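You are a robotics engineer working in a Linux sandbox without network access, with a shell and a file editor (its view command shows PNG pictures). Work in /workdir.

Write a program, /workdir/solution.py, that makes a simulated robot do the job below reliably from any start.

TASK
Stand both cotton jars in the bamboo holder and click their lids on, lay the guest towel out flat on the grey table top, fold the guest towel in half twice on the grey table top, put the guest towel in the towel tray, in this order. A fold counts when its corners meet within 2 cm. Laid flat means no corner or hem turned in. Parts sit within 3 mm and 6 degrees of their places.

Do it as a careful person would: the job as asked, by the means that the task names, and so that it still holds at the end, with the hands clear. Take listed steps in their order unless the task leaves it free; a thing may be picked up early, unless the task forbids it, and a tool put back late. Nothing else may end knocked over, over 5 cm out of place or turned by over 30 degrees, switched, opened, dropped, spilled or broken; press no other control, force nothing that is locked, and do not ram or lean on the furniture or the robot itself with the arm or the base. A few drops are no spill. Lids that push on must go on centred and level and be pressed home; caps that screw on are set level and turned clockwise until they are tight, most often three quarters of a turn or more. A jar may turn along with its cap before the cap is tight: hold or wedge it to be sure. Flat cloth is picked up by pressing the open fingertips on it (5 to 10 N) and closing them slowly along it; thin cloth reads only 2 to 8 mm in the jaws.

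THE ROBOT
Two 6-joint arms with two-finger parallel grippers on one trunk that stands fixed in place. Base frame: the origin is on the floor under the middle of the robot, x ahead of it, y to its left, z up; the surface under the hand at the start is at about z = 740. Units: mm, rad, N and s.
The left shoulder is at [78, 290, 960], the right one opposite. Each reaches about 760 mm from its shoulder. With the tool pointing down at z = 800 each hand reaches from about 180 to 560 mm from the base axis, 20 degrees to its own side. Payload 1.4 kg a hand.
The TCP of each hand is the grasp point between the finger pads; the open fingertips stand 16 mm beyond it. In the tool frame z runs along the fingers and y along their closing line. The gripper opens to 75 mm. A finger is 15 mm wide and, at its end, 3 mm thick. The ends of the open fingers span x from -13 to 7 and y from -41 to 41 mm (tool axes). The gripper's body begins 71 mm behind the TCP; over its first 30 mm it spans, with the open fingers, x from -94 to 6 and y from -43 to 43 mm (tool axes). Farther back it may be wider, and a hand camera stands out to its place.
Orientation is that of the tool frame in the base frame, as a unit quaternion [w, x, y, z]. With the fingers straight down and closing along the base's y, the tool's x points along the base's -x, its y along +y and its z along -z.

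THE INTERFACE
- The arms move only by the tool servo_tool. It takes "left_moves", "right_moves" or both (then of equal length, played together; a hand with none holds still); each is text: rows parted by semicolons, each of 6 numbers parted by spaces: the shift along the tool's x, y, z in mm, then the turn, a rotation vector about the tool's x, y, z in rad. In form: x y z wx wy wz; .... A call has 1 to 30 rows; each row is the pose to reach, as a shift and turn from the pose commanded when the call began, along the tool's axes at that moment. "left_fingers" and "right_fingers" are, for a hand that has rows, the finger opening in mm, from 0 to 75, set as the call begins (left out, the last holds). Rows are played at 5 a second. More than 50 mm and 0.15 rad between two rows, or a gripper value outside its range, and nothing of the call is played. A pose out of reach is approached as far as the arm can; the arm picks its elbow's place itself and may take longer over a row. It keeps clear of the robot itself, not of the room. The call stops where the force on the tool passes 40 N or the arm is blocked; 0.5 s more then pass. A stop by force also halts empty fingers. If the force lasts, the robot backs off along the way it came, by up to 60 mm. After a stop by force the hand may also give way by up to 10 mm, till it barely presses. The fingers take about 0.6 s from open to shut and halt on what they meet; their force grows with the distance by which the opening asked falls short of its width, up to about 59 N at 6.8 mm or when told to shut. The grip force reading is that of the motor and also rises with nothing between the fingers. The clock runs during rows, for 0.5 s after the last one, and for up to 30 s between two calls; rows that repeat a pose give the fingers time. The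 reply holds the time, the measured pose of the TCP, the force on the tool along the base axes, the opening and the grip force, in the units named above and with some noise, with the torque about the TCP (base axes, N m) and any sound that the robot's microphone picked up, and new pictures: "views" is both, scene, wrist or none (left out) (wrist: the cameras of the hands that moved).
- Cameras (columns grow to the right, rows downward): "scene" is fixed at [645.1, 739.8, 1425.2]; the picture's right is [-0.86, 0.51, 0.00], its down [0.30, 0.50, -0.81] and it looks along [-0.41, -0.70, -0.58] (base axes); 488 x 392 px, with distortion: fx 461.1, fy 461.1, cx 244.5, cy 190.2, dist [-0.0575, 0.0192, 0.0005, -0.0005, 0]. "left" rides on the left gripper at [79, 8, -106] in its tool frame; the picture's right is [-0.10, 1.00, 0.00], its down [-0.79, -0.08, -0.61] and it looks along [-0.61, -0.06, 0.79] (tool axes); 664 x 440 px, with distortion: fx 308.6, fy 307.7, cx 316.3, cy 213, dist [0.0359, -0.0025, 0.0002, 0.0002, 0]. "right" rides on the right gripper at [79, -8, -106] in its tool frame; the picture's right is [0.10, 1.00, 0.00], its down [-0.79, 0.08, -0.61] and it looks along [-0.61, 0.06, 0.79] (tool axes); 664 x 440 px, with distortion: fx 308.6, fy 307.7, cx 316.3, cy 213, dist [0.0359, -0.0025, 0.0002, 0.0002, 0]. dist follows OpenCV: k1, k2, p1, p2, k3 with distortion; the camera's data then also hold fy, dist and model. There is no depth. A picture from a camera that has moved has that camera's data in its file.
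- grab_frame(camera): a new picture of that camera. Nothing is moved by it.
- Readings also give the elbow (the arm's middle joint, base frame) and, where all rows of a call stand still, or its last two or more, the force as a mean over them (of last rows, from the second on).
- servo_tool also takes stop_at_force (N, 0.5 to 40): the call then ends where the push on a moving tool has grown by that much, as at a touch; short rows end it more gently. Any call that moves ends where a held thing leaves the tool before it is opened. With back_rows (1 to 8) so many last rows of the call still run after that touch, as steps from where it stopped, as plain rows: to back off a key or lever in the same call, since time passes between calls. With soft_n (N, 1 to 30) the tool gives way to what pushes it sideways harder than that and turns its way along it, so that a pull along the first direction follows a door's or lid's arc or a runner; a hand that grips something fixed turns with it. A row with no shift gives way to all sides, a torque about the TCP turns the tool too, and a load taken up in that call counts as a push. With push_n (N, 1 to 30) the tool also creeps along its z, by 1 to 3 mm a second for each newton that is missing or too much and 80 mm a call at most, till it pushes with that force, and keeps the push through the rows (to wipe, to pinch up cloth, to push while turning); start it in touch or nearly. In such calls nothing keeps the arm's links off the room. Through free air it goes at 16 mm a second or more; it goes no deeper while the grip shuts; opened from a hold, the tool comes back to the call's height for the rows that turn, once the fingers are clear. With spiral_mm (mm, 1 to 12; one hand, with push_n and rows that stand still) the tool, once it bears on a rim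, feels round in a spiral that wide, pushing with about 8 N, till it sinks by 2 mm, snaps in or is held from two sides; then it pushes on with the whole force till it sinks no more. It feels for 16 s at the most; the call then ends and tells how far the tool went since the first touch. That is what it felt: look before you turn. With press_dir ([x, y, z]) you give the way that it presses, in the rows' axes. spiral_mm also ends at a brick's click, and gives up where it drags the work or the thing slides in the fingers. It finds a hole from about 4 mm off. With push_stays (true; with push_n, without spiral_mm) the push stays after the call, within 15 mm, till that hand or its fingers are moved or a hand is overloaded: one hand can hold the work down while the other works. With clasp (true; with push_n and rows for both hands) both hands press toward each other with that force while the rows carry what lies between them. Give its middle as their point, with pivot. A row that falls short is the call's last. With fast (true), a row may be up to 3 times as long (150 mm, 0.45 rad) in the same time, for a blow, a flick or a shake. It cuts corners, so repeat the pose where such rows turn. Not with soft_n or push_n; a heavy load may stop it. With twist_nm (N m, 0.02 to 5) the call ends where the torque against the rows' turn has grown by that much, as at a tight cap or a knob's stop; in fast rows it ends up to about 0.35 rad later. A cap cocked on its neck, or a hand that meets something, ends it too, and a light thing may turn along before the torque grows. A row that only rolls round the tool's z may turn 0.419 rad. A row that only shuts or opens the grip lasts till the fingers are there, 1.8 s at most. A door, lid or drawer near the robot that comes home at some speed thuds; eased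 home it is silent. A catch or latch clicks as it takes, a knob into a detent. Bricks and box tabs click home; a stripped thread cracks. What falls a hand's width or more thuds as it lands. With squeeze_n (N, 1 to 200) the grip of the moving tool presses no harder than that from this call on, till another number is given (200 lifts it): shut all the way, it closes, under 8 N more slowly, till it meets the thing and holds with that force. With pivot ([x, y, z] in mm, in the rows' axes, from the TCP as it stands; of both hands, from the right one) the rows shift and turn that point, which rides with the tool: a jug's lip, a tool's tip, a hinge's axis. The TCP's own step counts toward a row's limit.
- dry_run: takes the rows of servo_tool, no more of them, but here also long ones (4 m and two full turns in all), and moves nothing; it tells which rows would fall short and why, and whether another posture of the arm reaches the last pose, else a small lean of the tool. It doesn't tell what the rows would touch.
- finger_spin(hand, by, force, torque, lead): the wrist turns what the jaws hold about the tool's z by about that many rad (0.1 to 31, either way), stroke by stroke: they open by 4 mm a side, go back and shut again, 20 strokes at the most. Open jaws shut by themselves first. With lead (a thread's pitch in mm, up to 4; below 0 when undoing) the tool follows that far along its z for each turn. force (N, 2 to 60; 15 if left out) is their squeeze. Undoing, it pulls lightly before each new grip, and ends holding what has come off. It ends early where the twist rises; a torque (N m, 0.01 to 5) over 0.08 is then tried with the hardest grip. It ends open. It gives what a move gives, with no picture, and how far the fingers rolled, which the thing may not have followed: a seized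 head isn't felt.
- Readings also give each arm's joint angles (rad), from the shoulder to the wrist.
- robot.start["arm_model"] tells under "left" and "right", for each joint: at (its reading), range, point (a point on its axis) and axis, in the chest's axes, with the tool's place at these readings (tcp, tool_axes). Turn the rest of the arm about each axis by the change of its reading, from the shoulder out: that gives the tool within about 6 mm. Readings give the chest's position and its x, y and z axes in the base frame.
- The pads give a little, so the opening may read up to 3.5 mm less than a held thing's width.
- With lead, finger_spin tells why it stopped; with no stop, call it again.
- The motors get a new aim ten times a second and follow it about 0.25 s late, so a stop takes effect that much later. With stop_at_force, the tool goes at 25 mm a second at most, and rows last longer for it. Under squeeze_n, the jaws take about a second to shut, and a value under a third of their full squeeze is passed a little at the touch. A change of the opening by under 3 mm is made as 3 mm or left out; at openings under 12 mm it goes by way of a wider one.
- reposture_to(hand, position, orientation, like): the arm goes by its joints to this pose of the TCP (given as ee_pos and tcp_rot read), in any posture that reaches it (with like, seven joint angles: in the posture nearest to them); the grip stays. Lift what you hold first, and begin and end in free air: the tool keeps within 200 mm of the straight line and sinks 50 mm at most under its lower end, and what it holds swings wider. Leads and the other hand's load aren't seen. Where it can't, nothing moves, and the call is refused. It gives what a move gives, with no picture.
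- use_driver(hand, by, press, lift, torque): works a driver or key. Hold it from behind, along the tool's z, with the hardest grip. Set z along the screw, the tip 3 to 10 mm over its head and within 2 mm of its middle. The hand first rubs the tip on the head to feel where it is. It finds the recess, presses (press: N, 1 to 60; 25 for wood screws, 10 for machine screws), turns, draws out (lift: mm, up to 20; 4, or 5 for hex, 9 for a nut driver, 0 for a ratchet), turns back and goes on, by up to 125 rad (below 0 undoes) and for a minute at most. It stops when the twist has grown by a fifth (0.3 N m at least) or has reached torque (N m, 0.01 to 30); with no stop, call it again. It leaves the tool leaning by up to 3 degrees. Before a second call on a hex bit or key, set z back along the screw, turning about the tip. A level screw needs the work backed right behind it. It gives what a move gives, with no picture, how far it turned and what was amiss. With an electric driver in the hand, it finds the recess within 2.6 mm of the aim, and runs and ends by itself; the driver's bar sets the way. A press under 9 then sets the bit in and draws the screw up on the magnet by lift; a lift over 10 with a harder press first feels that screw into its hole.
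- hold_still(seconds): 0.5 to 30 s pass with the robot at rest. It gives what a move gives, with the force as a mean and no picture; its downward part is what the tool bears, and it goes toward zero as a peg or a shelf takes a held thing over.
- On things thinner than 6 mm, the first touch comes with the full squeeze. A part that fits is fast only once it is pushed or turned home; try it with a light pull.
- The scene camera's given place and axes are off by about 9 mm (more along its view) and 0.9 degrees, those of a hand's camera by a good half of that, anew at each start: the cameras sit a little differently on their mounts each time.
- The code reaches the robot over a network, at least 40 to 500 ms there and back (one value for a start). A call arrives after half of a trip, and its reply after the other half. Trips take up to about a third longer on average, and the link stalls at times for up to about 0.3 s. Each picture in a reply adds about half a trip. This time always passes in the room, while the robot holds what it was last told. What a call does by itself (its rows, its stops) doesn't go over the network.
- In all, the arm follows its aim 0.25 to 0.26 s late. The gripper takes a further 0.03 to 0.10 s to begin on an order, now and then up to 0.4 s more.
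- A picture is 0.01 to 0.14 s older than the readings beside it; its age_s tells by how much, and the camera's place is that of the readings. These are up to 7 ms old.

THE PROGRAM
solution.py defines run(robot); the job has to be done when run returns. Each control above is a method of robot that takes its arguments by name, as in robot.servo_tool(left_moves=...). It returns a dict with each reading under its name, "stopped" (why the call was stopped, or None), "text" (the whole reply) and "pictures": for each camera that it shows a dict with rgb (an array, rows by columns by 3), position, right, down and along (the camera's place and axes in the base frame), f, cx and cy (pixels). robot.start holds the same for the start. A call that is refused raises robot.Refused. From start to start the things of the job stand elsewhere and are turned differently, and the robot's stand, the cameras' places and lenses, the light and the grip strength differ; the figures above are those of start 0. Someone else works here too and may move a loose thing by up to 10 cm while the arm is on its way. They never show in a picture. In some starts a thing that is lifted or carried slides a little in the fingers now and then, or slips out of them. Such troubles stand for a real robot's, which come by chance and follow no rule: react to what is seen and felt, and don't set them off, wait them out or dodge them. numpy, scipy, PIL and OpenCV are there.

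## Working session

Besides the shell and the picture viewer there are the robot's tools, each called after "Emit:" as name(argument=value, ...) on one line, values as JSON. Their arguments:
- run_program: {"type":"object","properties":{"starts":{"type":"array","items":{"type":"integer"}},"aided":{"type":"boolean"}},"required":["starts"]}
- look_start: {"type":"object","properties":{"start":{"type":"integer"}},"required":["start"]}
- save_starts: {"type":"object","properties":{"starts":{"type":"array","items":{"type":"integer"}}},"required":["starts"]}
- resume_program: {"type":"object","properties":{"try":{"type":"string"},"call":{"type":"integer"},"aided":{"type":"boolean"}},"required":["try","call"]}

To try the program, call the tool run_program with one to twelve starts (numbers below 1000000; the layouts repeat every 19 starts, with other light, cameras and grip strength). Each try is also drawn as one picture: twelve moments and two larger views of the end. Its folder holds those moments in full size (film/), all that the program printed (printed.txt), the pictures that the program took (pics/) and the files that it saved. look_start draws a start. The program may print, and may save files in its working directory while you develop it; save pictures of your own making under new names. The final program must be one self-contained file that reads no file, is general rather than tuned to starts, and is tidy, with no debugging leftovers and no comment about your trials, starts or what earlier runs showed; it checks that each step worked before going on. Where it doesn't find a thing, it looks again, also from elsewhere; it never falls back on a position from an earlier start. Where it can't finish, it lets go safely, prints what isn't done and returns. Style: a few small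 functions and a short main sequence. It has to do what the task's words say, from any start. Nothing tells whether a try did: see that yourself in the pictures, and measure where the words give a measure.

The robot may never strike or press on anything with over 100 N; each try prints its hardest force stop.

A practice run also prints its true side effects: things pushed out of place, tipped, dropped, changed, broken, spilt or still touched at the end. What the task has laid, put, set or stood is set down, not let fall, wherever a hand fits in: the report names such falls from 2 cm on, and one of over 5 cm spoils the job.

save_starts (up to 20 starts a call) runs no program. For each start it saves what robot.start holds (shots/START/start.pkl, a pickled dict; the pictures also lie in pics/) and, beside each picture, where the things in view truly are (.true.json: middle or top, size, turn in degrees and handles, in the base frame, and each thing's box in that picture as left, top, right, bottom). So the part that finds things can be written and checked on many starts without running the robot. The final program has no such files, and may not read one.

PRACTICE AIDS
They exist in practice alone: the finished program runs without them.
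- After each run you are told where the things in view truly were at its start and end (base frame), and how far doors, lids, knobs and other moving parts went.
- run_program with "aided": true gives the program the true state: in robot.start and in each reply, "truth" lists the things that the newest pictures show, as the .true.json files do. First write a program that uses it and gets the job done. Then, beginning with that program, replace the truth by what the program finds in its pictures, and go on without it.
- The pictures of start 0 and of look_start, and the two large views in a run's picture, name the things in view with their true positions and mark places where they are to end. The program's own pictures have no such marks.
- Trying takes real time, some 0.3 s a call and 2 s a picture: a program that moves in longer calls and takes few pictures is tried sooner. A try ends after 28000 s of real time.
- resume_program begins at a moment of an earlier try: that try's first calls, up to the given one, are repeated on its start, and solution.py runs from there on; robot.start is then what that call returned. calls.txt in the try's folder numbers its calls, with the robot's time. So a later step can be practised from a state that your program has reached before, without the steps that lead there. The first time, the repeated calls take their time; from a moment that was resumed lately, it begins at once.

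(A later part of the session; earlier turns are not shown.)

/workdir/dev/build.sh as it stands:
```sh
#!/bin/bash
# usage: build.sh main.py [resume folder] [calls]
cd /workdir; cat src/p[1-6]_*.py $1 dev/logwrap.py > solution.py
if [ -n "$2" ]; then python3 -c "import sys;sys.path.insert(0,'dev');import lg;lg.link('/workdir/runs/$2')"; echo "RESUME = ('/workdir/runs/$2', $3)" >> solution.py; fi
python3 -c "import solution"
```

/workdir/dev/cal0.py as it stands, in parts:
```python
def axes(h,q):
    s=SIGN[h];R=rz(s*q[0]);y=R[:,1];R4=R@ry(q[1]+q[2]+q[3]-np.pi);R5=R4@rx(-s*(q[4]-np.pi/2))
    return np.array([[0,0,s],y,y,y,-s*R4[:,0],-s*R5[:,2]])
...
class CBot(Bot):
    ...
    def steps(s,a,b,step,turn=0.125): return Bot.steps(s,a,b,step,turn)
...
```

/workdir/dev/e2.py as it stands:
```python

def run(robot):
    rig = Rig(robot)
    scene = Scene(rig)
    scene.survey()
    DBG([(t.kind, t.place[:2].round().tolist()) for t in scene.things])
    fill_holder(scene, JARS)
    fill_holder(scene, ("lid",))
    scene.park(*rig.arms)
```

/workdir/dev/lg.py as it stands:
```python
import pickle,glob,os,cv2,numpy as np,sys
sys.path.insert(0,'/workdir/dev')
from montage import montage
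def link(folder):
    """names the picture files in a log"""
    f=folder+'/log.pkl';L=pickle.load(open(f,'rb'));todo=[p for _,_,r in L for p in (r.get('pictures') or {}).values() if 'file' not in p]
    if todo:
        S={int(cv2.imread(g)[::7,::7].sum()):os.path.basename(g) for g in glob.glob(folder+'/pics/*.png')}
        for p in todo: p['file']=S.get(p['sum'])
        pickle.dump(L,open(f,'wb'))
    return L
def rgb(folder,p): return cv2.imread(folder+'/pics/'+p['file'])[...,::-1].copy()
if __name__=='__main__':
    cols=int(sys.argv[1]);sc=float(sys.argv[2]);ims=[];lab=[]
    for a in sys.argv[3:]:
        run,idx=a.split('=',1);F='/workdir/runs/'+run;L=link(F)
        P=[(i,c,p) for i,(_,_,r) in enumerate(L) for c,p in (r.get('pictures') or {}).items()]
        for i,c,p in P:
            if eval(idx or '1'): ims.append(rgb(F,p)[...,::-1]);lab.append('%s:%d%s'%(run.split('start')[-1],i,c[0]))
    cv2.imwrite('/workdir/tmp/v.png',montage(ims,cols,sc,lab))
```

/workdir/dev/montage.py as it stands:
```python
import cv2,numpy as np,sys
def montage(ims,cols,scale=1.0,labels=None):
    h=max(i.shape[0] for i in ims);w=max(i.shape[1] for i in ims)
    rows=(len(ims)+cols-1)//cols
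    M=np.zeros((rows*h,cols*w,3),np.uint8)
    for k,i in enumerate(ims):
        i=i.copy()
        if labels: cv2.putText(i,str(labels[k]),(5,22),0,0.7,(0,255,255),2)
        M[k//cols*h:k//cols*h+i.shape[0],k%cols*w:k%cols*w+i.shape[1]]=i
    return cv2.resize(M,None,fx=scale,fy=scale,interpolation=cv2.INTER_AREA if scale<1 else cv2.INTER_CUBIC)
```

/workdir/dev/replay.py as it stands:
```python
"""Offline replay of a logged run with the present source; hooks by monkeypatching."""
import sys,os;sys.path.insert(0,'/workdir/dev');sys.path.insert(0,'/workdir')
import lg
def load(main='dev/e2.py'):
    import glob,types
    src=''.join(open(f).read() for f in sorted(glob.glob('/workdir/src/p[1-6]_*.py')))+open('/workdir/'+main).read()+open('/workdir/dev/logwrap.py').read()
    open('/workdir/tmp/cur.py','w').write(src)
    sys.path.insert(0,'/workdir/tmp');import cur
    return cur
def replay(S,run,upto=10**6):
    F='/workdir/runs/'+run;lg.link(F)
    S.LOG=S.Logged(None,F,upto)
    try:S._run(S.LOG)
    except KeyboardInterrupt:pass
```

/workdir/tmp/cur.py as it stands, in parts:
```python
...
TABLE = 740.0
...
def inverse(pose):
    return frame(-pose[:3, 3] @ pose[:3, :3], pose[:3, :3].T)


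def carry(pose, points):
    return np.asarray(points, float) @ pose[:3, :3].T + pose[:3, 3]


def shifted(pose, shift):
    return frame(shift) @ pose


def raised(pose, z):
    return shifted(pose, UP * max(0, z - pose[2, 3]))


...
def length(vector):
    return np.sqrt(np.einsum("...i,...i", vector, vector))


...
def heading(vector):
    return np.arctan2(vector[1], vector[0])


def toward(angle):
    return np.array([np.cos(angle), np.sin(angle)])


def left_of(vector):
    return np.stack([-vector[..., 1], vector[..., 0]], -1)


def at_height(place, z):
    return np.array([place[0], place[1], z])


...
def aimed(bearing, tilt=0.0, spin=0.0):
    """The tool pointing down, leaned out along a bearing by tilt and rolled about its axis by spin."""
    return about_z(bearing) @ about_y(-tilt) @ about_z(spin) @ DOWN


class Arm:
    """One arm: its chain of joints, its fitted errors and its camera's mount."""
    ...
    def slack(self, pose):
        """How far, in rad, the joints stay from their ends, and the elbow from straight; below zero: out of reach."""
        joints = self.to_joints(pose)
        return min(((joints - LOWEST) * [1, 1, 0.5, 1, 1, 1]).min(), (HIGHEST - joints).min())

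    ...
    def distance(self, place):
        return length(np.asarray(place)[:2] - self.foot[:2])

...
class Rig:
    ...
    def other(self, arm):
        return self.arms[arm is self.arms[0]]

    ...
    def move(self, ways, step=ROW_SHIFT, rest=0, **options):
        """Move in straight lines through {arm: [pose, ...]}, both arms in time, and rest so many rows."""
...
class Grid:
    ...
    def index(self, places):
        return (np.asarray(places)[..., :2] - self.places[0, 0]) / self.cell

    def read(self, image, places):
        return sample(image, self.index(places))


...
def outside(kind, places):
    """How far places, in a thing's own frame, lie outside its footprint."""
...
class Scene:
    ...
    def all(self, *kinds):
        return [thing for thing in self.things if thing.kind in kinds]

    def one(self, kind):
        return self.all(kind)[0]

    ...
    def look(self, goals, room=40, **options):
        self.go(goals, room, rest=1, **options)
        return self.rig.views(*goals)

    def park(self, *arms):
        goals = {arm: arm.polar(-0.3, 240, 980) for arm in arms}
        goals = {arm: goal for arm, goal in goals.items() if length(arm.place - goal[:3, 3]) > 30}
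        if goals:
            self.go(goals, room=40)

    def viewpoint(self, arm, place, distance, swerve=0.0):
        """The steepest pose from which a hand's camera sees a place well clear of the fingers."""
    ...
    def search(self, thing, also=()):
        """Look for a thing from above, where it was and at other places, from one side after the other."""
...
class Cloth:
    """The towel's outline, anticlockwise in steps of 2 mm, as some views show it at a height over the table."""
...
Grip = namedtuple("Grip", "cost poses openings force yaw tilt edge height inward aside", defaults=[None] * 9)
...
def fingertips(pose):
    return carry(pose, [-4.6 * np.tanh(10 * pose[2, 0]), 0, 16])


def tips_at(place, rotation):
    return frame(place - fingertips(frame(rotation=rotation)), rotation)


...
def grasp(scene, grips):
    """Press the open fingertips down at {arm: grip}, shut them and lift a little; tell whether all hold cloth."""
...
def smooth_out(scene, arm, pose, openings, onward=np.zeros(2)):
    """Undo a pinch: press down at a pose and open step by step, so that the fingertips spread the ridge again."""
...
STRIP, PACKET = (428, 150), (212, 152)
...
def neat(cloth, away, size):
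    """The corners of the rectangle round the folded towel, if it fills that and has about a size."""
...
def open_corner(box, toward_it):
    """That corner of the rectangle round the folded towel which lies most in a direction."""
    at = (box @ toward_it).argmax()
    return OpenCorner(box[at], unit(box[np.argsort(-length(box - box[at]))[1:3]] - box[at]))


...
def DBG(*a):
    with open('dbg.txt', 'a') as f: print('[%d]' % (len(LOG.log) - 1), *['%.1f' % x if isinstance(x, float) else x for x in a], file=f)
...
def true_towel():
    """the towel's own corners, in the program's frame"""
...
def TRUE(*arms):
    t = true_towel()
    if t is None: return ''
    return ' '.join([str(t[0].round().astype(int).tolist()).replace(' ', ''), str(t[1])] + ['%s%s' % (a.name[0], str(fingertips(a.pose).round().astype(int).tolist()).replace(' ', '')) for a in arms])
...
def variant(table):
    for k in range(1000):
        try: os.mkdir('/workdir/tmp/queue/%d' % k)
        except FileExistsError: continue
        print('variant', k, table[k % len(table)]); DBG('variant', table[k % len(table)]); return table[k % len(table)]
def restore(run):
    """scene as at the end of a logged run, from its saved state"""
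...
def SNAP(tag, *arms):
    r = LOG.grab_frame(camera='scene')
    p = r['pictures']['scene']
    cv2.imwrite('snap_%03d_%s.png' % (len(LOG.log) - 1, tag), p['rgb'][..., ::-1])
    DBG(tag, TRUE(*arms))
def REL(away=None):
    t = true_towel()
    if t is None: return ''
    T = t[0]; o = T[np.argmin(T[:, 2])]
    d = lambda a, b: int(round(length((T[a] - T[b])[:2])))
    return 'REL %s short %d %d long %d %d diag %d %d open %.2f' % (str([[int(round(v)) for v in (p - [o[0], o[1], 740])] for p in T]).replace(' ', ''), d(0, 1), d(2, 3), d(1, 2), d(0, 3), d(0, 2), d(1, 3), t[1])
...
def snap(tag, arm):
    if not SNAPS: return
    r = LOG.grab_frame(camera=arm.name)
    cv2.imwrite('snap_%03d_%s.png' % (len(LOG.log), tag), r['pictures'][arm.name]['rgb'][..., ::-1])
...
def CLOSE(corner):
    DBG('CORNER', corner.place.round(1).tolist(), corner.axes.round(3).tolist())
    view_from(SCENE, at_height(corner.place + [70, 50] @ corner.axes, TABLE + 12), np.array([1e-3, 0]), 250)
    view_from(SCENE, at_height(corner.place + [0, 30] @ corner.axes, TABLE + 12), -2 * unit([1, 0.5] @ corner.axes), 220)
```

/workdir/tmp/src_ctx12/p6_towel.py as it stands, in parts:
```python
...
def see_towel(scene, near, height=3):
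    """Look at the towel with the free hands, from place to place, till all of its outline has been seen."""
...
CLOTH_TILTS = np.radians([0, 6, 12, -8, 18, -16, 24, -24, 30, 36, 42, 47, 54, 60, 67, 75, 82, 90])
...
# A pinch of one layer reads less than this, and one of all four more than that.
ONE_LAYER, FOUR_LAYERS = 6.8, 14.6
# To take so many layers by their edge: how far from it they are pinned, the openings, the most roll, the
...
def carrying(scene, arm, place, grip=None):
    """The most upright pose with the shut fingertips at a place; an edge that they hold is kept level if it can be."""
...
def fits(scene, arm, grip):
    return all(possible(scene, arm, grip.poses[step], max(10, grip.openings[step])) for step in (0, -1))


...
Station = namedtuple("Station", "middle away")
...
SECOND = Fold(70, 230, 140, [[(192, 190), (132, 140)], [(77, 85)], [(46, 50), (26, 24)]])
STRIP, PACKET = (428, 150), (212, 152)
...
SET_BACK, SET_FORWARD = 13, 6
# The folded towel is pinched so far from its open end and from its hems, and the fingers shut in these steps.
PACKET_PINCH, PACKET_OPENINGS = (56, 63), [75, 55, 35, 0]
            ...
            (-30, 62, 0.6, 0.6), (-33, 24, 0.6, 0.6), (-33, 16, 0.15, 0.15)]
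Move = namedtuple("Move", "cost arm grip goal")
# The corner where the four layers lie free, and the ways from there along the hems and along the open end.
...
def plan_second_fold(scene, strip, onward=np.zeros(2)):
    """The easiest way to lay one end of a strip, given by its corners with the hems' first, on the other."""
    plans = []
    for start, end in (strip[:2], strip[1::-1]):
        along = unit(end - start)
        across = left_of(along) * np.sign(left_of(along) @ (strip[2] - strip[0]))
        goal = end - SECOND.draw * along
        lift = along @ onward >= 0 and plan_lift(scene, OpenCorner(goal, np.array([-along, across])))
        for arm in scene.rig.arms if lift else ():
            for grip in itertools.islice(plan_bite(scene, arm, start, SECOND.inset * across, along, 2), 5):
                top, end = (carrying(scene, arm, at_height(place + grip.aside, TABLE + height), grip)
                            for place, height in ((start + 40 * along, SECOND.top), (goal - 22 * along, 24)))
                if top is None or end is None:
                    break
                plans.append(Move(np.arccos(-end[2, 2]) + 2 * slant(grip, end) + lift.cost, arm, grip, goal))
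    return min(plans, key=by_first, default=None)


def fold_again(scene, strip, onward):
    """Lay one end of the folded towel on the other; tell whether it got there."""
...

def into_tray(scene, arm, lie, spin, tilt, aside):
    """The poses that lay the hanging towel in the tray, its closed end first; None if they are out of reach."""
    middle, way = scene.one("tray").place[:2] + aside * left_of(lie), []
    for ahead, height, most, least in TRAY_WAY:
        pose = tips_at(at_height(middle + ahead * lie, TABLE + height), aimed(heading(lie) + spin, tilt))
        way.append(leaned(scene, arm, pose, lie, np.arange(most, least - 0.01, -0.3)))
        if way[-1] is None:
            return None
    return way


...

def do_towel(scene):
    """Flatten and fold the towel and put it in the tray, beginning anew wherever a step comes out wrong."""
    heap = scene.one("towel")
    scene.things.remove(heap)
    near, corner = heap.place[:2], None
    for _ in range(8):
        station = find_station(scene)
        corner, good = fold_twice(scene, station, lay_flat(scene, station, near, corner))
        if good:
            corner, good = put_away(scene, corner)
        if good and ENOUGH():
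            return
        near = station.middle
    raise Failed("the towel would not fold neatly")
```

View /workdir/tmp/v.png

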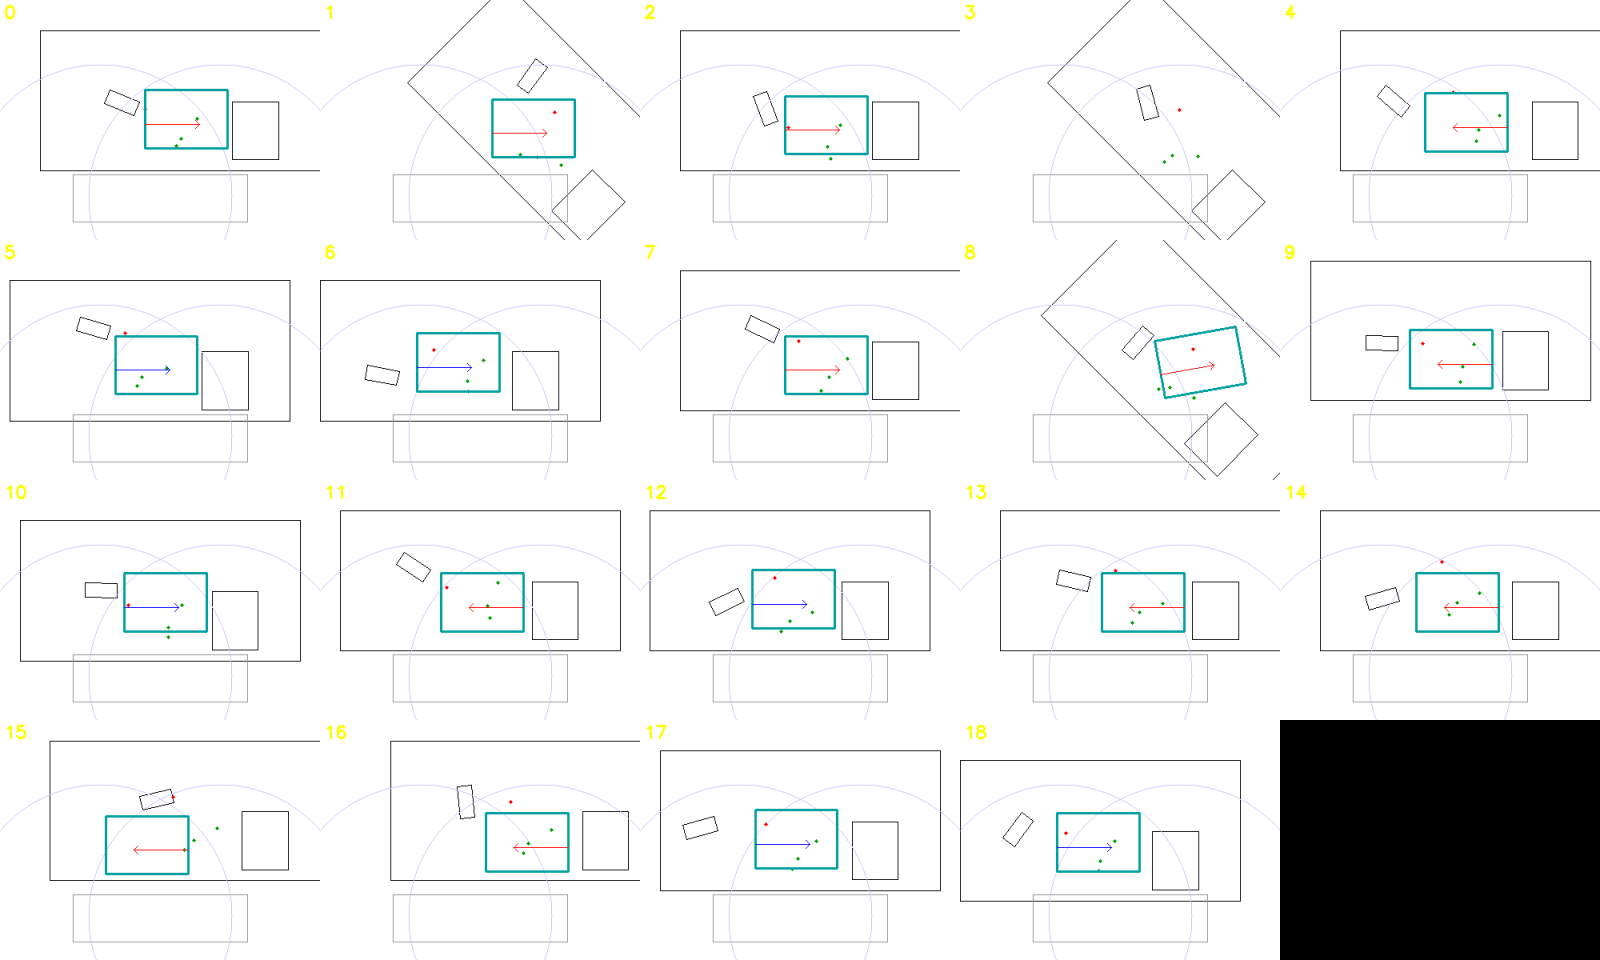

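```bash
cd /workdir; ls runs | tail -4; cat runs/075*/dbg.txt runs/076*/dbg.txt | cut -c1-200; ls runs/076*/; cat dev/snaps.py
```

```text
074_start57
074_start58
075_start28
076_start28
[0] variant {'spins': (0, 3.141592653589793)}
[1] before op 75.2 z 236 end [  11. -144.] [[0,0,3],[-4,2,8],[-7,-1,14],[-2,-4,19]] max 7
[8] lifted right tilt 0 rest 4 op 12.8 [[487,-163,743],[485,-166,748],[487,-168,754],[498,-150,758]] 0.24 r[432,-13,773]
[8] lifted op 12.8 z  33 end [-148.  -61.] [[0,0,3],[-3,2,8],[-5,0,14],[13,-11,18]] max 21
[10] hang   op 12.8 z 214 end [ 30. -55.] [[0,0,10],[-61,3,92],[-69,0,103],[-81,-14,127]] max 82
[11] h [[482,-98,750],[478,-157,832],[481,-164,843],[494,-178,867]] 0.13 r[427,-124,954]
[12] over   op 11.2 z 221 end [ 28. -59.] [[0,0,19],[-57,5,97],[-65,-1,109],[-77,-13,134]] max 78
[13] touch  op 11.2 z 142 end [-16. -61.] [[0,0,12],[-14,14,14],[-21,5,27],[-33,-7,51]] max 34
[14] down   op 11.2 z  24 end [-124.  -58.] [[0,0,9],[-13,22,13],[-25,2,10],[-6,-14,18]] max 37
[15] d [[363,-487,749],[350,-465,753],[338,-485,750],[357,-501,758]] 0.2 r[487,-429,764]
[21] released [[363,-486,750],[351,-464,752],[339,-485,749],[355,-500,761]] 0.24
[21] end    op 70.0 z  91 end [-125.  -55.] [[0,0,10],[-12,22,12],[-24,1,9],[-8,-14,21]] max 36
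[24] box [[544.0, -344.0], [549.0, -500.0], [334.0, -350.0], [339.0, -507.0]] [210.2 156.3] fill 0.80 REL [[24,-1,10],[12,21,12],[0,0,9],[16,-15,21]] short 25 22 long 24 16 diag 24 36 open 0.24
[24] before op 75.2 z 188 end [-54. -67.] [[0,0,10],[-11,22,12],[-24,2,9],[-8,-14,21]] max 36
[29] JAM 2 stopped in row 1 (right hand): the held thing left the tool; the comma
[32] lifted right tilt 0 rest 3 op 16.0 [[370,-486,749],[356,-464,753],[347,-488,750],[365,-501,758]] 0.19 r[497,-428,775]
[32] lifted op 16.0 z  35 end [-129.  -54.] [[0,0,9],[-13,22,13],[-23,-1,10],[-6,-15,18]] max 38
[34] hang   op 16.0 z 217 end [-47. -57.] [[0,0,103],[-9,10,110],[-8,5,115],[-17,-12,139]] max 24
[35] h [[342,-487,843],[334,-477,850],[334,-482,855],[327,-500,879]] 0.12 r[389,-428,957]
[36] over   op 15.6 z 215 end [-13. -68.] [[0,0,91],[-21,17,100],[-26,9,110],[-43,-11,134]] max 44
[37] touch  op 15.6 z 138 end [-31. -73.] [[0,0,22],[-7,21,23],[-7,14,33],[-22,-5,57]] max 30
[38] down   op 15.2 z  18 end [-107.  -79.] [[0,0,4],[-10,25,7],[-32,10,11],[-17,-3,29]] max 34
[39] d [[497,-155,744],[472,-165,747],[487,-187,751],[500,-173,769]] 0.2 r[418,-48,758]
[45] released [[494,-150,746],[469,-160,747],[485,-182,751],[497,-167,769]] 0.22
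[45] end    op 70.4 z  81 end [-104.  -74.] [[0,0,6],[-10,25,7],[-32,9,11],[-17,-3,29]] max 33
[48] box [[304.0, -44.0], [435.0, 16.0], [387.0, -227.0], [519.0, -167.0]] [201.3 144.5] fill 0.79 REL [[0,0,6],[-25,-10,7],[-9,-32,11],[3,-17,29]] short 27 19 long 27 17 diag 33 29 open 0.22
[48] before op 75.2 z 192 end [-78. -64.] [[0,0,6],[1,27,7],[-25,22,11],[-17,4,29]] max 33
[53] JAM 2 stopped in row 1 (right hand): the held thing left the tool; the comma
[56] lifted right tilt 0 rest 3 op 14.0 [[491,-147,744],[463,-161,748],[483,-180,743],[498,-159,748]] 0.2 r[383,-51,771]
[56] lifted op 14.0 z  31 end [-133.  -58.] [[0,0,4],[-1,31,8],[-27,21,3],[-14,-1,8]] max 35
[58] hang   op 14.0 z 212 end [-1. -1.] [[0,0,8],[-70,-13,105],[-75,-22,108],[-85,-51,124]] max 99
[59] h [[431,-150,748],[472,-207,845],[483,-208,848],[513,-205,864]] 0.14 r[431,-150,952]
[60] over   op 10.4 z 219 end [49.  3.] [[0,0,9],[-64,-40,86],[-90,-52,83],[-75,-77,107]] max 107
[61] touch  op 10.4 z 141 end [3. 2.] [[0,0,12],[-39,-41,9],[-52,-45,9],[-35,-74,28]] max 82
[62] down   op 10.4 z  23 end [-91.   8.] [[0,0,9],[-45,-44,9],[-55,-48,9],[-34,-102,9]] max 108
[63] d [[390,-419,749],[344,-463,749],[334,-467,749],[355,-521,749]] 0.25 r[481,-428,763]
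[69] released [[392,-418,749],[344,-463,748],[334,-468,749],[352,-519,749]] 0.26
[69] end    op 70.4 z  86 end [-87.  10.] [[0,0,9],[-47,-45,8],[-57,-50,9],[-39,-101,9]] max 108
[72] box [[539.0, -364.0], [488.0, -566.0], [374.0, -323.0], [324.0, -525.0]] [207.7 169.7] fill 0.71 REL [[47,45,9],[0,0,8],[-10,-5,9],[8,-56,9]] short 65 54 long 11 108 diag 76 57 open 0.26
[0] variant {'spins': (1.5707963267948966, -1.5707963267948966), 'deep': 58}
[1] before op 75.2 z 236 end [  11. -144.] [[0,0,3],[-4,2,8],[-7,-1,14],[-2,-4,19]] max 7
[6] JAM 2 stopped in row 1 (right hand): the held thing left the tool; the comma
[9] lifted right tilt 0 rest 2 op 13.6 [[489,-150,743],[488,-154,748],[490,-156,754],[492,-147,760]] 0.22 r[429,-21,768]
[9] lifted op 13.6 z  28 end [-127.  -65.] [[0,0,3],[-4,1,8],[-6,-1,14],[3,-3,20]] max 9
[11] hang   op 13.6 z 200 end [-12. -76.] [[0,0,67],[-2,9,65],[-9,13,71],[-16,-2,99]] max 17
[12] h [[503,-135,806],[493,-136,805],[489,-144,810],[503,-151,839]] 0.1 r[427,-123,940]
[13] over   op 13.6 z 222 end [ -2. -79.] [[0,0,82],[-7,9,87],[-17,14,93],[-27,-1,122]] max 27
[14] touch  op 13.6 z 143 end [  1. -81.] [[0,0,13],[-14,9,10],[-18,16,15],[-31,0,43]] max 31
[15] down   op 13.2 z  24 end [-113.  -82.] [[0,0,11],[-15,8,14],[-20,17,18],[1,2,22]] max 26
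[16] d [[372,-509,751],[357,-501,754],[352,-492,758],[373,-507,762]] 0.22 r[486,-428,764]
[22] released [[347,-503,751],[333,-493,753],[329,-484,758],[348,-501,760]] 0.26
[22] end    op 70.0 z  93 end [-139.  -74.] [[0,0,11],[-14,10,13],[-18,19,18],[1,2,20]] max 26
[25] box [[537.0, -347.0], [537.0, -505.0], [336.0, -347.0], [336.0, -505.0]] [201.7 158. ] fill 0.87 REL [[0,0,11],[-14,10,13],[-18,19,18],[1,2,20]] short 17 25 long 10 2 diag 26 17 open 0.26
[25] before op 75.2 z 190 end [-70. -85.] [[0,0,11],[-14,10,13],[-18,19,18],[1,2,20]] max 26
[32] lifted right tilt 6 rest 2 op 16.8 [[367,-510,751],[354,-500,753],[351,-491,759],[371,-507,761]] 0.21 r[489,-431,778]
[32] lifted op 16.8 z  38 end [-122.  -78.] [[0,0,11],[-13,10,13],[-16,19,19],[4,3,21]] max 26
[34] hang   op 16.8 z 217 end [-25. -95.] [[0,0,98],[0,9,93],[-8,18,96],[-13,5,127]] max 20
[35] h [[356,-524,838],[355,-516,833],[347,-506,836],[342,-519,867]] 0.1 r[380,-428,957]
[36] over   op 16.0 z 215 end [-23. -96.] [[0,0,93],[-3,7,89],[-13,16,92],[-22,4,126]] max 22
[37] touch  op 16.0 z 138 end [   0. -100.] [[0,0,15],[-26,10,12],[-29,20,15],[-31,4,48]] max 35
[38] down   op 16.0 z  17 end [ -77. -101.] [[0,0,6],[-48,17,4],[-52,29,9],[-25,13,12]] max 60
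[39] d [[521,-124,746],[504,-172,744],[492,-175,749],[508,-149,752]] 0.21 r[420,-47,757]
[45] released [[521,-148,746],[503,-196,744],[491,-199,749],[507,-176,751]] 0.25
[45] end    op 70.0 z  82 end [-101. -101.] [[0,0,6],[-48,18,4],[-52,30,9],[-28,14,11]] max 60
[48] box [[336.0, -20.0], [495.0, 2.0], [364.0, -221.0], [523.0, -199.0]] [202.6 160.2] fill 0.88 REL [[18,48,6],[0,0,4],[-12,-4,9],[4,20,11]] short 51 29 long 13 31 diag 60 20 open 0.25
calls.txt
dbg.txt
film
film.png
log.pkl
pics
printed.txt
snap_011_l.png
snap_012_h.png
snap_016_d.png
snap_026_e.png
snap_034_l.png
snap_035_h.png
snap_039_d.png
snap_049_e.png
solution.py
state.pkl
import sys,glob,cv2;sys.path.insert(0,'/workdir/dev')
from montage import montage
cols,sc=int(sys.argv[1]),float(sys.argv[2]);ims=[];lab=[]
x0,y0,x1,y1=map(int,sys.argv[3].split(','))
for a in sys.argv[4:]:
    run,_,sel=a.partition('=')
    for d in sorted(glob.glob('/workdir/runs/'+run)):
        F=sorted(glob.glob(d+'/snap_*.png'))
        for f in (eval('F[%s]'%sel) if sel else F):
            ims.append(cv2.imread(f)[y0:y1,x0:x1]);lab.append(f.split('snap_')[-1][:-4])
cv2.imwrite('/workdir/tmp/v.png',montage(ims,cols,sc,lab))
```

```bash
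cd /workdir; cp -r src tmp/src_ctx13; cat > dev/e40.py <<'EOF'
def Q(tag, arm, along, hand):
    T = true_towel()[0][ORDER]; f = fingertips(arm.pose)
    M = np.array([along, hand * left_of(along)])
    P = np.c_[(T - T[0])[:, :2] @ M.T, T[:, 2] - TABLE]
    DBG('%-6s op %.1f z %3.0f end %s' % (tag, arm.opening, f[2] - TABLE, (M @ (T[0] - f)[:2]).round()), str(P.round().astype(int).tolist()).replace(' ', ''), 'max %.0f' % length(T[:, None, :2] - T[:, :2]).max())
def run(robot):
    global ORDER
    rig, scene = restore('052_start28'); V = dict(BASE, **variant(VARIANTS)); tray = scene.one('tray')
    box = np.array([[508.0, 37.0], [500.0, -177.0], [347.0, 43.0], [339.0, -171.0]])
    corner = open_corner(box, np.array([1, -1.])); ORDER = np.argsort(true_towel()[0][:, 2]); scene.park(rig.arms[0])
    arm = rig.arms[1]; inward, across = corner.axes; hand = np.sign(left_of(inward) @ across)
    place = corner.place + (PACKET[0] - V['deep']) * inward + V['wide'] * across
    lie = min((tray.pose[:2, 0], -tray.pose[:2, 0]), key=lambda v: v[1]); th0, th1 = heading(inward), heading(lie) + 2 * np.pi
    spin = V['spin']; H = V['h']
    def pose(p, th, h): return tips_at(at_height(p, TABLE + h), aimed(th + spin, 0))
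    grip = Grip(0, [pose(place, th0, 9)] * len(V['ws']), V['ws'], V['F'], th0 + spin, 0)
    pivot = place - 100 * inward
    turnway = [pose(pivot + 100 * toward(th), th, H) for th in np.linspace(th0, th1, 13)]
    mid = tray.place[:2]
    DBG('slack', [round(arm.slack(p), 2) for p in turnway])
    Q('before', arm, inward, hand)
    grasp(scene, {arm: grip}); Q('lifted', arm, inward, hand)
    rig.move({arm: turnway[:1]}, step=10); Q('up', arm, inward, hand)
    rig.move({arm: turnway[1:7]}, step=14); Q('half', arm, toward((th0 + th1) / 2), hand); SNAP('q', arm)
    rig.move({arm: turnway[7:]}, step=14); Q('turned', arm, lie, hand); SNAP('t', arm)
    for k, a in enumerate((-110, -40, 0)):
        rig.move({arm: [pose(mid + a * lie, th1, H)]}, step=12); Q('drag', arm, lie, hand)
    SNAP('r', arm)
    last = pose(mid + 36 * lie, th1, 17)
    rig.move({arm: [pose(mid + 25 * lie, th1, 40), last]}, step=8); Q('down', arm, lie, hand); SNAP('d', arm)
    smooth_out(scene, arm, last, (30, 45, 60), 0.5 * lie); Q('end', arm, lie, hand)
    view = scene.look({arm: scene.viewpoint(arm, at_height(mid, TABLE), 360)}, room=60, fingers=75); snap('e', arm)
    neat(Cloth(view, mid, 18), lie, PACKET)
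BASE = dict(deep=58, wide=76, ws=[75, 55, 35, 0], F=9, h=58, spin=np.pi)
VARIANTS = [dict(spin=np.pi / 2 + np.pi)]
EOF
rm -rf tmp/queue; mkdir tmp/queue; dev/build.sh dev/e40.py
python3 - <<'EOF'
import sys;sys.path.insert(0,'/workdir/dev')
import replay,numpy as np
S=replay.load();a=S.Arm('right')
for spin in (np.pi/2,-np.pi/2):
  for th1 in (1.5*np.pi,-np.pi/2):
    print(spin,th1,[round(a.slack(S.tips_at(S.at_height(np.array([425,-120])+100*S.toward(th),798),S.aimed(th+spin,0))),2) for th in np.linspace(np.pi/2,th1,7)])
EOF
```

```text
1.5707963267948966 4.71238898038469 [np.float64(-0.37), np.float64(-0.88), np.float64(-0.68), np.float64(0.01), np.float64(0.72), np.float64(0.68), np.float64(0.53)]
1.5707963267948966 -1.5707963267948966 [np.float64(-0.37), np.float64(0.09), np.float64(0.15), np.float64(0.07), np.float64(0.18), np.float64(0.35), np.float64(0.53)]
-1.5707963267948966 4.71238898038469 [np.float64(0.22), np.float64(0.39), np.float64(0.57), np.float64(0.72), np.float64(0.54), np.float64(-0.16), np.float64(-0.84)]
-1.5707963267948966 -1.5707963267948966 [np.float64(0.22), np.float64(0.09), np.float64(0.12), np.float64(0.2), np.float64(-0.25), np.float64(-0.75), np.float64(-0.84)]
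```

```bash
cd /workdir; cat dev/e38.py; python3 dev/lay.py 074; grep -h "station" runs/074*/dbg.txt | cut -c1-80
```

```text
def run(robot):
    rig, scene = restore('052_start28'); globals().update(variant(VARIANTS))
    station = Station(np.array([445., -55]), np.array([1., 0]))
    T = true_towel()[0]; goals = {}
    for arm in rig.arms:
        two = T[np.argsort(-arm.side * T[:, 1])[:2]]; top = two[two[:, 2].argmax()]
        goals[arm] = carrying(scene, arm, at_height(top[:2] + [-10, -arm.side * 10], TABLE + 6))
    pat(scene, goals)
    strip = neat(see_towel(scene, np.array([420., -70]), 8), station.away, STRIP)
    fold_again(scene, strip, np.array([0, -1.]))
    scene.look({rig.arms[1]: scene.viewpoint(rig.arms[1], np.array([440, -130, 750.]), 260)}, room=60, fingers=75); snap('e', rig.arms[1])
    DBG('END', REL())
VARIANTS = [dict(LEAN2=0.7), dict(LEAN2=0.0)]
074_start40 @409  F1 rest( -3,  4) lift( 11, -2)
      FOLD2 ( -5,  2,10) (  0,  2,16) ( 16,  8,32)  max 22  right tilt 25 rest 2 op 4.2 
      TRAY  (-32,  4,12) (-30, -1,18) (-20,  6,32)  max 32  right tilt 8 rest 4 op 17.1 
074_start42 @296  F1 rest( -5,  3) lift(  9,  0)
      FOLD2 ( -4,  4, 8) (  0,  2,14) ( 20, -2,20)  max 25  right tilt 7 rest 2 op 4.8 
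      TRAY  ( -1,  1,15) (  6, -4,17) ( 26, -6,40)  max 27  right tilt 0 rest 3 op 15.1 
074_start44 @295  F1 rest(  0,  0) lift(  4,  4)
      FOLD2 (  1, -1,11) ( 13,-19,17) ( 23, -3,23)  max 23  left tilt 7 rest 1 op 4.9 
      TRAY  ( 35,  0,15) ( 32,-21,35) ( 36, -5,44)  max 38  right tilt 18 rest 4 op 14.9 
074_start47 @159  F1 rest( -7,  5) lift( 15, -5)
      FOLD2 ( -7,  6, 7) (-11,  2,12) (-11, 14,23)  max 17  right tilt 14 rest 3 op 5.2 
      TRAY  (-24,  6, 9) (-23, -4,13) (-28, 10,22)  max 29  right tilt 12 rest 3 op 15.7 
074_start47 @290  F1 rest( -4,  4) lift( 11,  0)
      FOLD2 ( -3,  5, 9) (  0,  1,13) ( 18, -1,20)  max 22  right tilt 7 rest 1 op 4.3 
      TRAY  ( -6,  3,14) ( -1,  0,19) ( 20, -3,25)  max 25  right tilt 6 rest 2 op 17.5 
074_start49 @249  F1 rest(  0,  1) lift( 14, -1)
      FOLD2 ( -1,  1,10) ( -1,  5,15) ( 17, -5,21)  max 20  left tilt 7 rest 1 op 5.8 
074_start49 @444  F1 rest( -2,  7) lift( 13, -5)
      FOLD2 ( -4,  6,10) ( -4, -5,16) ( 18, -2,24)  max 23  left tilt 7 rest 2 op 5.0 
      TRAY  ( -6,  4,16) ( -1, -8,17) ( 23, -8,29)  max 31  right tilt 0 rest 2 op 16.2 
074_start54 @233  F1 rest( -3,  0) lift(  0, -3)
      FOLD2 ( -2,  2, 8) ( -7,-10,15) (  7, -4,20)  max 15  right tilt 7 rest 1 op 8.9 
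      TRAY  ( 11,-18,14) (  8,-27,20) ( 28,-30,30)  max 41  right tilt 6 rest 4 op 15.6 
074_start54 @417  F1 rest(  1, -2) lift( 28, -7)
      FOLD2 (  1, -3, 9) ( 17,-15,13) ( 21, -1,30)  max 22  right tilt 7 rest 1 op 5.0 
      TRAY  ( 12,-10,14) ( 26,-24,23) ( 26,-13,31)  max 35  right tilt 6 rest 2 op 17.3 
074_start55 @159  F1 rest(  0, -1) lift( 11,  4)
      FOLD2 (  0, -1,11) (  2, -5,17) ( 23, -7,23)  max 24  left tilt 7 rest 1 op 4.6 
      TRAY  (-78, -7,10) (-70,-16,21) (-63, -9,61)  max 78  right tilt 0 rest 4 op 15.1 
074_start55 @349  F1 rest( -6,  0) lift( 13, -5)
      FOLD2 ( -6, -1, 9) ( -6, -1,14) ( 12,  6,22)  max 19  left tilt 7 rest 2 op 4.9 
      TRAY  (-27, -2,23) (-24, -4,29) ( -8, -2,35)  max 27  right tilt 0 rest 3 op 15.1 
074_start57 @327  F1 rest( -6,  2) lift( 14, -6)
      FOLD2 ( -6,  5, 9) (  0, -3,15) (  2,  6,26)  max  9  right tilt 25 rest 3 op 5.1 
      TRAY  (  0,-11,15) ( 10,-20,19) (  9,-15,25)  max 22  right tilt 8 rest 4 op 17.1 
074_start58 @245  F1 rest( -8,  4) lift( 17,-11)
      FOLD2 ( -7,  6,11) (  0,-10,16) (  6,  4,23)  max 17  right tilt 7 rest 1 op 4.3 
      TRAY  (-27,-15,12) (-26,-27,18) (-19,-15,31)  max 37  right tilt 0 rest 2 op 15.5 
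074_start58 @426  F1 rest( -5,  6) lift( 18, -3)
      FOLD2 ( -5,  5,11) (  0, -4,14) ( 26, 12,42)  max 31  right tilt 7 rest 0 op 4.3 
      TRAY  (  0, -8,16) (  4,-15,16) ( 27, -5,32)  max 27  right tilt 0 rest 2 op 16.6 
F1 14 median ( -4,  3, 8) ( 13, -4,10) mad (  3,  3, 4) (  3,  3, 3)
FOLD2 14 median ( -4,  3,10) (  0, -3,15) ( 17, -1,23) mad (  3,  4, 1) (  2,  8, 1) (  8,  7, 4)
TRAY 13 median ( -6, -2,14) ( -1,-15,19) ( 20, -6,31) mad ( 26,  9, 3) ( 32, 15, 3) ( 16,  6, 6)
[80] station -1.0 [ 430. -130.] 0.0
[76] station 14.7 [ 430. -130.] 0.0
[94] station 16.0 [430. 110.] 0.0
[80] station 12.2 [445. -55.] 0.0
[186] station 12.2 [445. -55.] 0.0
[80] station 11.7 [445. -10.] 0.0
[249] station 11.7 [445. -10.] 0.0
[84] station 1.8 [ 430. -235.] 0.0
[260] station 1.8 [ 430. -235.] 0.0
[76] station 21.7 [445.  20.] 0.0
[211] station 21.7 [445.  20.] 0.0
[301] station 21.7 [445.  20.] 0.0
[89] station -1.8 [ 430. -130.] 0.0
[92] station -12.0 [ 400. -295.] 0.0
[272] station -12.0 [ 400. -295.] 0.0
```

```bash
cd /workdir; for d in $(grep -l "LEAN2\|SECOND" runs/0[5-7]*/dbg.txt); do echo $d; grep -h "variant\|END\|over\|lifted" $d | cut -c1-190; done 2>/dev/null | tail -50; python3 - <<'EOF'
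import json,glob
f=sorted(glob.glob('/workdir/shots/0/pics/*.true.json'))[0]
for t in json.load(open(f))['things']:
    if 'towel' in t['name']: print(t)
EOF
```

```text
runs/072_start28/dbg.txt
[0] variant {'LEAN2': 0.7}
[17] lifted left tilt 9 rest 1 op 5.2 [[491,-275,746],[489,-278,753],[484,101,791],[462,124,750]] 0.48 l[423,93,765]
[24] over 5.2 [[485,-151,746],[483,-154,753],[471,-127,791],[456,-95,765]] 0.26 l[415,-125,764] lean 17
[35] END REL [[0,0,5],[-1,-3,11],[-12,-15,11],[-14,-9,25]] short 3 6 long 16 17 diag 19 14 open 0.27
runs/073_start28/dbg.txt
[0] variant {'LEAN2': 0.0}
[16] lifted left tilt 9 rest 0 op 4.8 [[491,-275,746],[489,-278,754],[484,103,794],[468,123,761]] 0.48 l[423,93,767]
[23] over 4.8 [[482,-153,747],[480,-157,754],[468,-125,792],[456,-97,765]] 0.25 l[412,-123,763] lean 17
[34] END REL [[0,0,5],[-1,-4,11],[-10,-14,12],[-13,-7,28]] short 4 8 long 13 15 diag 17 12 open 0.27
{'name': 'guest towel', 'centre': [405.0, -76.0, 758.0], 'corners': [[496.0, -124.0, 743.0], [497.0, 75.0, 743.0], [288.0, -25.0, 744.0], [388.0, -186.0, 768.0]], 'top_z': 809.0, 'own_corners': [[349.0, -105.0, 743.0], [450.0, -182.0, 743.0], [497.0, 75.0, 743.0], [314.0, -78.0, 775.0]], 'lies_open': 0.33, 'box': [47, 72, 293, 238]}
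{'name': 'towel tray', 'centre': [388.0, -475.0, 752.0], 'size': [230.0, 290.0, 25.0], 'yaw': -90.0, 'tilt': 0, 'foot_top_z': [740.0, 765.0], 'box': [-37, 211, 24, 281]}
```

```bash
cd /workdir; cat runs/073_start28/dbg.txt | cut -c1-210; for s in 42 47 57; do grep -A14 "FOLD1" runs/074_start$s/dbg.txt | grep -v "again\|seen\|aim" | cut -c1-200; done
```

```text
[0] variant {'LEAN2': 0.0}
[5] released [[492,-285,747],[491,-288,754],[494,110,754],[488,125,744]] 0.52
[7] seen 2 views [[492,-285,747],[491,-288,754],[494,110,754],[488,125,744]] 0.52
[7] box [[496.0, 136.0], [496.0, -306.0], [336.0, 136.0], [336.0, -306.0]] [441.8 159.5] fill 0.86 REL [[5,-410,7],[4,-413,14],[6,-15,14],[0,0,4]] short 3 16 long 398 410 diag 395 413 open 0.52
[10] aim left [ 2. 10.] corner [496.  135.8]
[16] lifted left tilt 9 rest 0 op 4.8 [[491,-275,746],[489,-278,754],[484,103,794],[468,123,761]] 0.48 l[423,93,767]
[17] stage 4.8 [[481,-150,746],[480,-153,754],[487,90,998],[473,122,972]] 0.33 l[428,93,970]
[18] again left [ 496. -176.] [26.5 16. ]
[19] stage 4.8 [[481,-150,746],[480,-153,753],[470,-22,906],[455,11,880]] 0.27 l[410,-18,879]
[20] again left [ 480.  -149.5] [-1.  0.]
[21] stage 4.8 [[481,-150,746],[480,-153,753],[470,-68,855],[456,-42,826]] 0.26 l[409,-70,826]
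[22] again left [ 480.  -150.5] [-0.3 -1.9]
[23] over 4.8 [[482,-153,747],[480,-157,754],[468,-125,792],[456,-97,765]] 0.25 l[412,-123,763] lean 17
[26] released [[482,-154,745],[481,-157,750],[471,-167,752],[468,-161,764]] 0.27
[26] FOLD2a REL [[0,0,5],[-1,-3,10],[-11,-13,12],[-14,-7,24]] short 3 7 long 14 16 diag 17 14 open 0.27
[31] released [[481,-153,745],[480,-157,751],[471,-167,752],[468,-160,768]] 0.27
[34] END REL [[0,0,5],[-1,-4,11],[-10,-14,12],[-13,-7,28]] short 4 8 long 13 15 diag 17 12 open 0.27
[271] FOLD1
[273] box [[471.0, 82.0], [505.0, -346.0], [315.0, 69.0], [349.0, -358.0]] [428.7 156.5] fill 0.91 REL [[-4,5,10],[0,0,5],[25,-410,7],[24,-401,18]] short 6 9 long 411 407 diag 416 402 open 0.51
[282] lifted right tilt 7 rest 2 op 4.8 [[469,72,750],[473,67,745],[488,-333,770],[480,-311,795]] 0.49 r[428,-315,766]
[283] stage 4.7 [[479,-46,750],[484,-50,745],[490,-294,980],[477,-280,992]] 0.33 r[431,-309,968]
[285] stage 4.7 [[479,-46,750],[484,-50,745],[485,-174,887],[472,-158,900]] 0.27 r[426,-186,882]
[287] stage 4.7 [[479,-46,750],[484,-50,745],[485,-126,831],[483,-119,839]] 0.27 r[422,-132,827]
[289] over 4.7 [[481,-44,748],[486,-48,743],[482,-74,772],[477,-64,778]] 0.26 r[418,-83,764] lean 0
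[291] FOLD2
[293] CORNER [496.5, -42.3] [[0.068, -0.998], [-0.998, -0.068]]
[134] FOLD1
[136] box [[529.0, 187.0], [515.0, -260.0], [373.0, 192.0], [358.0, -255.0]] [446.4 156.8] fill 0.86 REL [[4,16,19],[0,0,3],[28,402,3],[22,409,13]] short 16 9 long 403 393 diag 387 409 open 0.52
[145] lifted right tilt 14 rest 3 op 5.2 [[496,-208,805],[484,-232,781],[533,160,743],[526,167,753]] 0.48 r[448,-207,769]
[146] stage 5.2 [[501,-208,1002],[485,-235,989],[535,32,743],[528,37,753]] 0.31 r[446,-215,970]
[148] stage 5.2 [[519,-93,908],[494,-118,901],[535,32,743],[528,37,753]] 0.28 r[460,-95,881]
[150] stage 5.2 [[528,-37,852],[501,-63,846],[535,32,743],[528,38,753]] 0.26 r[466,-39,827]
[152] over 5.2 [[528,21,792],[503,-9,787],[537,38,743],[529,44,753]] 0.25 r[468,14,765] lean 12
[154] FOLD2
[156] CORNER [537.3, 51.8] [[0.105, -0.994], [-0.994, -0.105]]
--
[265] FOLD1
[267] box [[492.0, 155.0], [522.0, -266.0], [333.0, 143.0], [364.0, -278.0]] [422.2 158.6] fill 0.89 REL [[0,0,3],[0,12,15],[-25,411,12],[-20,407,5]] short 12 6 long 400 408 diag 412 396 open 0.50
[276] lifted right tilt 7 rest 1 op 4.3 [[508,-243,783],[505,-224,797],[491,145,752],[496,141,745]] 0.47 r[448,-240,768]
[277] stage 4.1 [[509,-220,982],[512,-208,988],[493,39,751],[498,36,745]] 0.34 r[449,-234,970]
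[279] stage 4.1 [[502,-90,889],[504,-77,895],[493,39,751],[498,35,745]] 0.27 r[441,-101,882]
[281] stage 4.1 [[496,-36,833],[499,-21,834],[493,39,751],[498,35,745]] 0.27 r[434,-46,825]
[283] over 4.1 [[483,-1,791],[494,27,776],[495,42,749],[500,38,745]] 0.27 r[430,2,762] lean 5
[285] FOLD2
[287] CORNER [510.6, 40.1] [[0.061, -0.998], [-0.998, -0.061]]
[302] FOLD1
[304] box [[477.0, 81.0], [466.0, -348.0], [322.0, 85.0], [311.0, -344.0]] [429.3 155.1] fill 0.91 REL [[7,398,12],[2,413,8],[0,0,7],[-3,-6,11]] short 16 7 long 413 404 diag 398 419 open 0.51
[313] lifted right tilt 25 rest 3 op 5.1 [[468,56,777],[447,70,749],[466,-334,747],[462,-340,751]] 0.48 r[408,43,765]
[314] stage 4.8 [[470,35,983],[443,75,958],[474,-223,747],[470,-229,751]] 0.35 r[406,41,965]
[316] stage 4.8 [[481,-76,900],[452,-40,874],[474,-223,747],[470,-229,751]] 0.28 r[415,-74,880]
[318] stage 4.8 [[476,-161,840],[451,-119,814],[474,-223,747],[470,-229,751]] 0.27 r[410,-151,824]
[320] over 4.8 [[474,-212,780],[451,-164,767],[474,-226,747],[469,-232,751]] 0.26 r[410,-196,765] lean 24
[322] FOLD2
[324] CORNER [486.2, -232.5] [[0.077, 0.997], [-0.997, 0.077]]
```

```bash
cd /workdir; python3 - <<'EOF'
import re
p='src/p6_towel.py'; s=open(p).read()
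a=s.index('def into_tray('); b=s.index('def do_towel(')
new='''def toward_tray(scene, place):
    """The way across the tray, for one who comes from a place."""
    tray = scene.one("tray")
    return tray.pose[:2, 0] * np.sign(tray.pose[:2, 0] @ (tray.place[:2] - place))


def plan_lift(scene, corner, further=0):
    """The hand and pinch that take the folded towel near its closed end, and their way over the rim of the tray."""
    tray, inward = scene.one("tray"), corner.axes[0]
    arm, lie = min(scene.rig.arms, key=lambda arm: arm.distance(tray.place)), toward_tray(scene, corner.place)
    place = corner.place + [PACKET_PINCH - further, PACKET[1] / 2] @ corner.axes
    for tilt, spin in itertools.product(CLOTH_TILTS[:11], (np.pi / 2, -np.pi / 2)):
        pose = tips_at(at_height(place, TABLE + 9), aimed(heading(inward) + spin, tilt))
        grip = Grip(abs(tilt), [pose] * len(PACKET_OPENINGS), PACKET_OPENINGS, 9, heading(lie) + spin, tilt)
        for aside in (0, 20, -20, 40, -40) if fits(scene, arm, grip) else ():
            way = [carrying(scene, arm, at_height(tray.place[:2] + ahead * lie + aside * left_of(lie), TABLE + height), grip)
                   for ahead, height in TRAY_WAY]
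            if all(pose is not None for pose in way):
                return Move(abs(tilt), arm, grip, way)
    return None


def pick_up(scene, corner):
    """Pinch the folded towel till the jaws hold all four layers; tell the plan for that, or None."""
    for further in (0, 12, 24):
        plan = plan_lift(scene, corner, further)
        if plan is None:
            DBG("no lift")
            continue
        scene.park(scene.rig.other(plan.arm))
        if grasp(scene, {plan.arm: plan.grip}) and plan.arm.opening > FOUR_LAYERS:
            return plan
        smooth_out(scene, plan.arm, plan.grip.poses[0], (35, 55, 73))
        DBG("put back", REL())
    return None


def put_away(scene, corner):
    """Draw the folded towel into the tray by its closed end, so that its open end stays flat.

    Tell its open corner, and whether it lies within the rim and still neat.
    """
    rig, tray = scene.rig, scene.one("tray")
    scene.search(tray)
    plan = pick_up(scene, corner)
    if plan is None:
        return corner, False
    _, arm, grip, way = plan
    DBG("STEP lifted", arm.opening, REL())
    lie = toward_tray(scene, corner.place)
    rig.move({arm: [shifted(raised(arm.aim, way[0][2, 3]), at_height(25 * corner.axes[0], 0)), way[0]]}, step=14)
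    DBG("STEP entry", arm.opening, REL())
    rig.move({arm: way[1:-1]}, step=12)
    DBG("STEP over", arm.opening, REL(), TRUE(arm))
    rig.move({arm: way[-1:]}, step=8)
    DBG("STEP down", arm.opening, REL(), TRUE(arm))
    smooth_out(scene, arm, way[-1], (30, 45, 60), 0.5 * lie)
    DBG("TRAY")
    cloth = see_towel(scene, tray.place[:2], 18)
    beyond = outside("tray", carry(inverse(tray.pose), np.insert(cloth.outline, 2, 0, -1))).max()
    corner = open_corner(cloth.box(lie), -lie + left_of(lie) * -(left_of(corner.axes[0]) @ corner.axes[1]))
    DBG("beyond", beyond)
    CLOSE(corner)
    return corner, neat(cloth, lie, PACKET) is not None and beyond < 0


'''
s=s[:a]+new+s[b:]
a=s.index('# The folded towel is pinched so far'); b=s.index('Move = namedtuple')
s=s[:a]+'''# The folded towel is pinched so far from its open end, and the fingers shut in these steps.
PACKET_PINCH, PACKET_OPENINGS = 154, [75, 55, 35, 0]
# The hand's way when it draws the folded towel into the tray: how far past the tray's middle, and how high.
TRAY_WAY = [(-165, 58), (-5, 58), (25, 40), (36, 17)]
'''+s[b:]
s=s.replace('ONE_LAYER, FOUR_LAYERS = 6.8, 14.6','ONE_LAYER, FOUR_LAYERS = 6.8, 12.0')
s=s.replace('lift = along @ onward >= 0 and plan_lift','lift = along @ toward_tray(scene, start) < 0 and plan_lift')
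open(p,'w').write(s)
EOF
grep -n "onward" src/p6_towel.py
cat > dev/e41.py <<'EOF'
def run(robot):
    rig, scene = restore('052_start28'); globals().update(variant(VARIANTS))
    station = Station(np.array([445., -55]), np.array([1., 0]))
    strip = neat(see_towel(scene, np.array([420., -70]), 8), station.away, STRIP)
    onward = np.array([0, 1.])
    fold_again(scene, strip, onward); DBG("FOLD2")
    cloth = see_towel(scene, strip.mean(0), 12); neat(cloth, station.away, PACKET)
    put_away(scene, open_corner(cloth.box(station.away), onward + station.away))
    DBG('END', REL())
def CLOSE2(corner): pass
VARIANTS = [dict(SECOND=SECOND._replace(inset=45), CLOSE=CLOSE2)]
EOF
rm -rf tmp/queue; mkdir tmp/queue; dev/build.sh dev/e41.py
```

```text
290:def smooth_out(scene, arm, pose, openings, onward=np.zeros(2)):
294:        scene.rig.move({arm: [arm.pressing(shifted(pose, at_height(onward * (opening - 16), 0)), 9)]},
619:    grips, onward = plan_folds(scene, corners)
633:                 + (SET_BACK if arm.side * along @ onward > 0 else SET_FORWARD) * onward for arm, end in zip(arms, far)]
644:    return onward
652:def plan_second_fold(scene, strip, onward=np.zeros(2)):
670:def fold_again(scene, strip, onward):
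672:    plan = plan_second_fold(scene, strip, onward)
712:    onward = fold_once(scene, corners)
713:    if onward is None:
717:    if strip is None or not fold_again(scene, strip, onward):
721:    corner = open_corner(cloth.box(station.away), onward + station.away)
```

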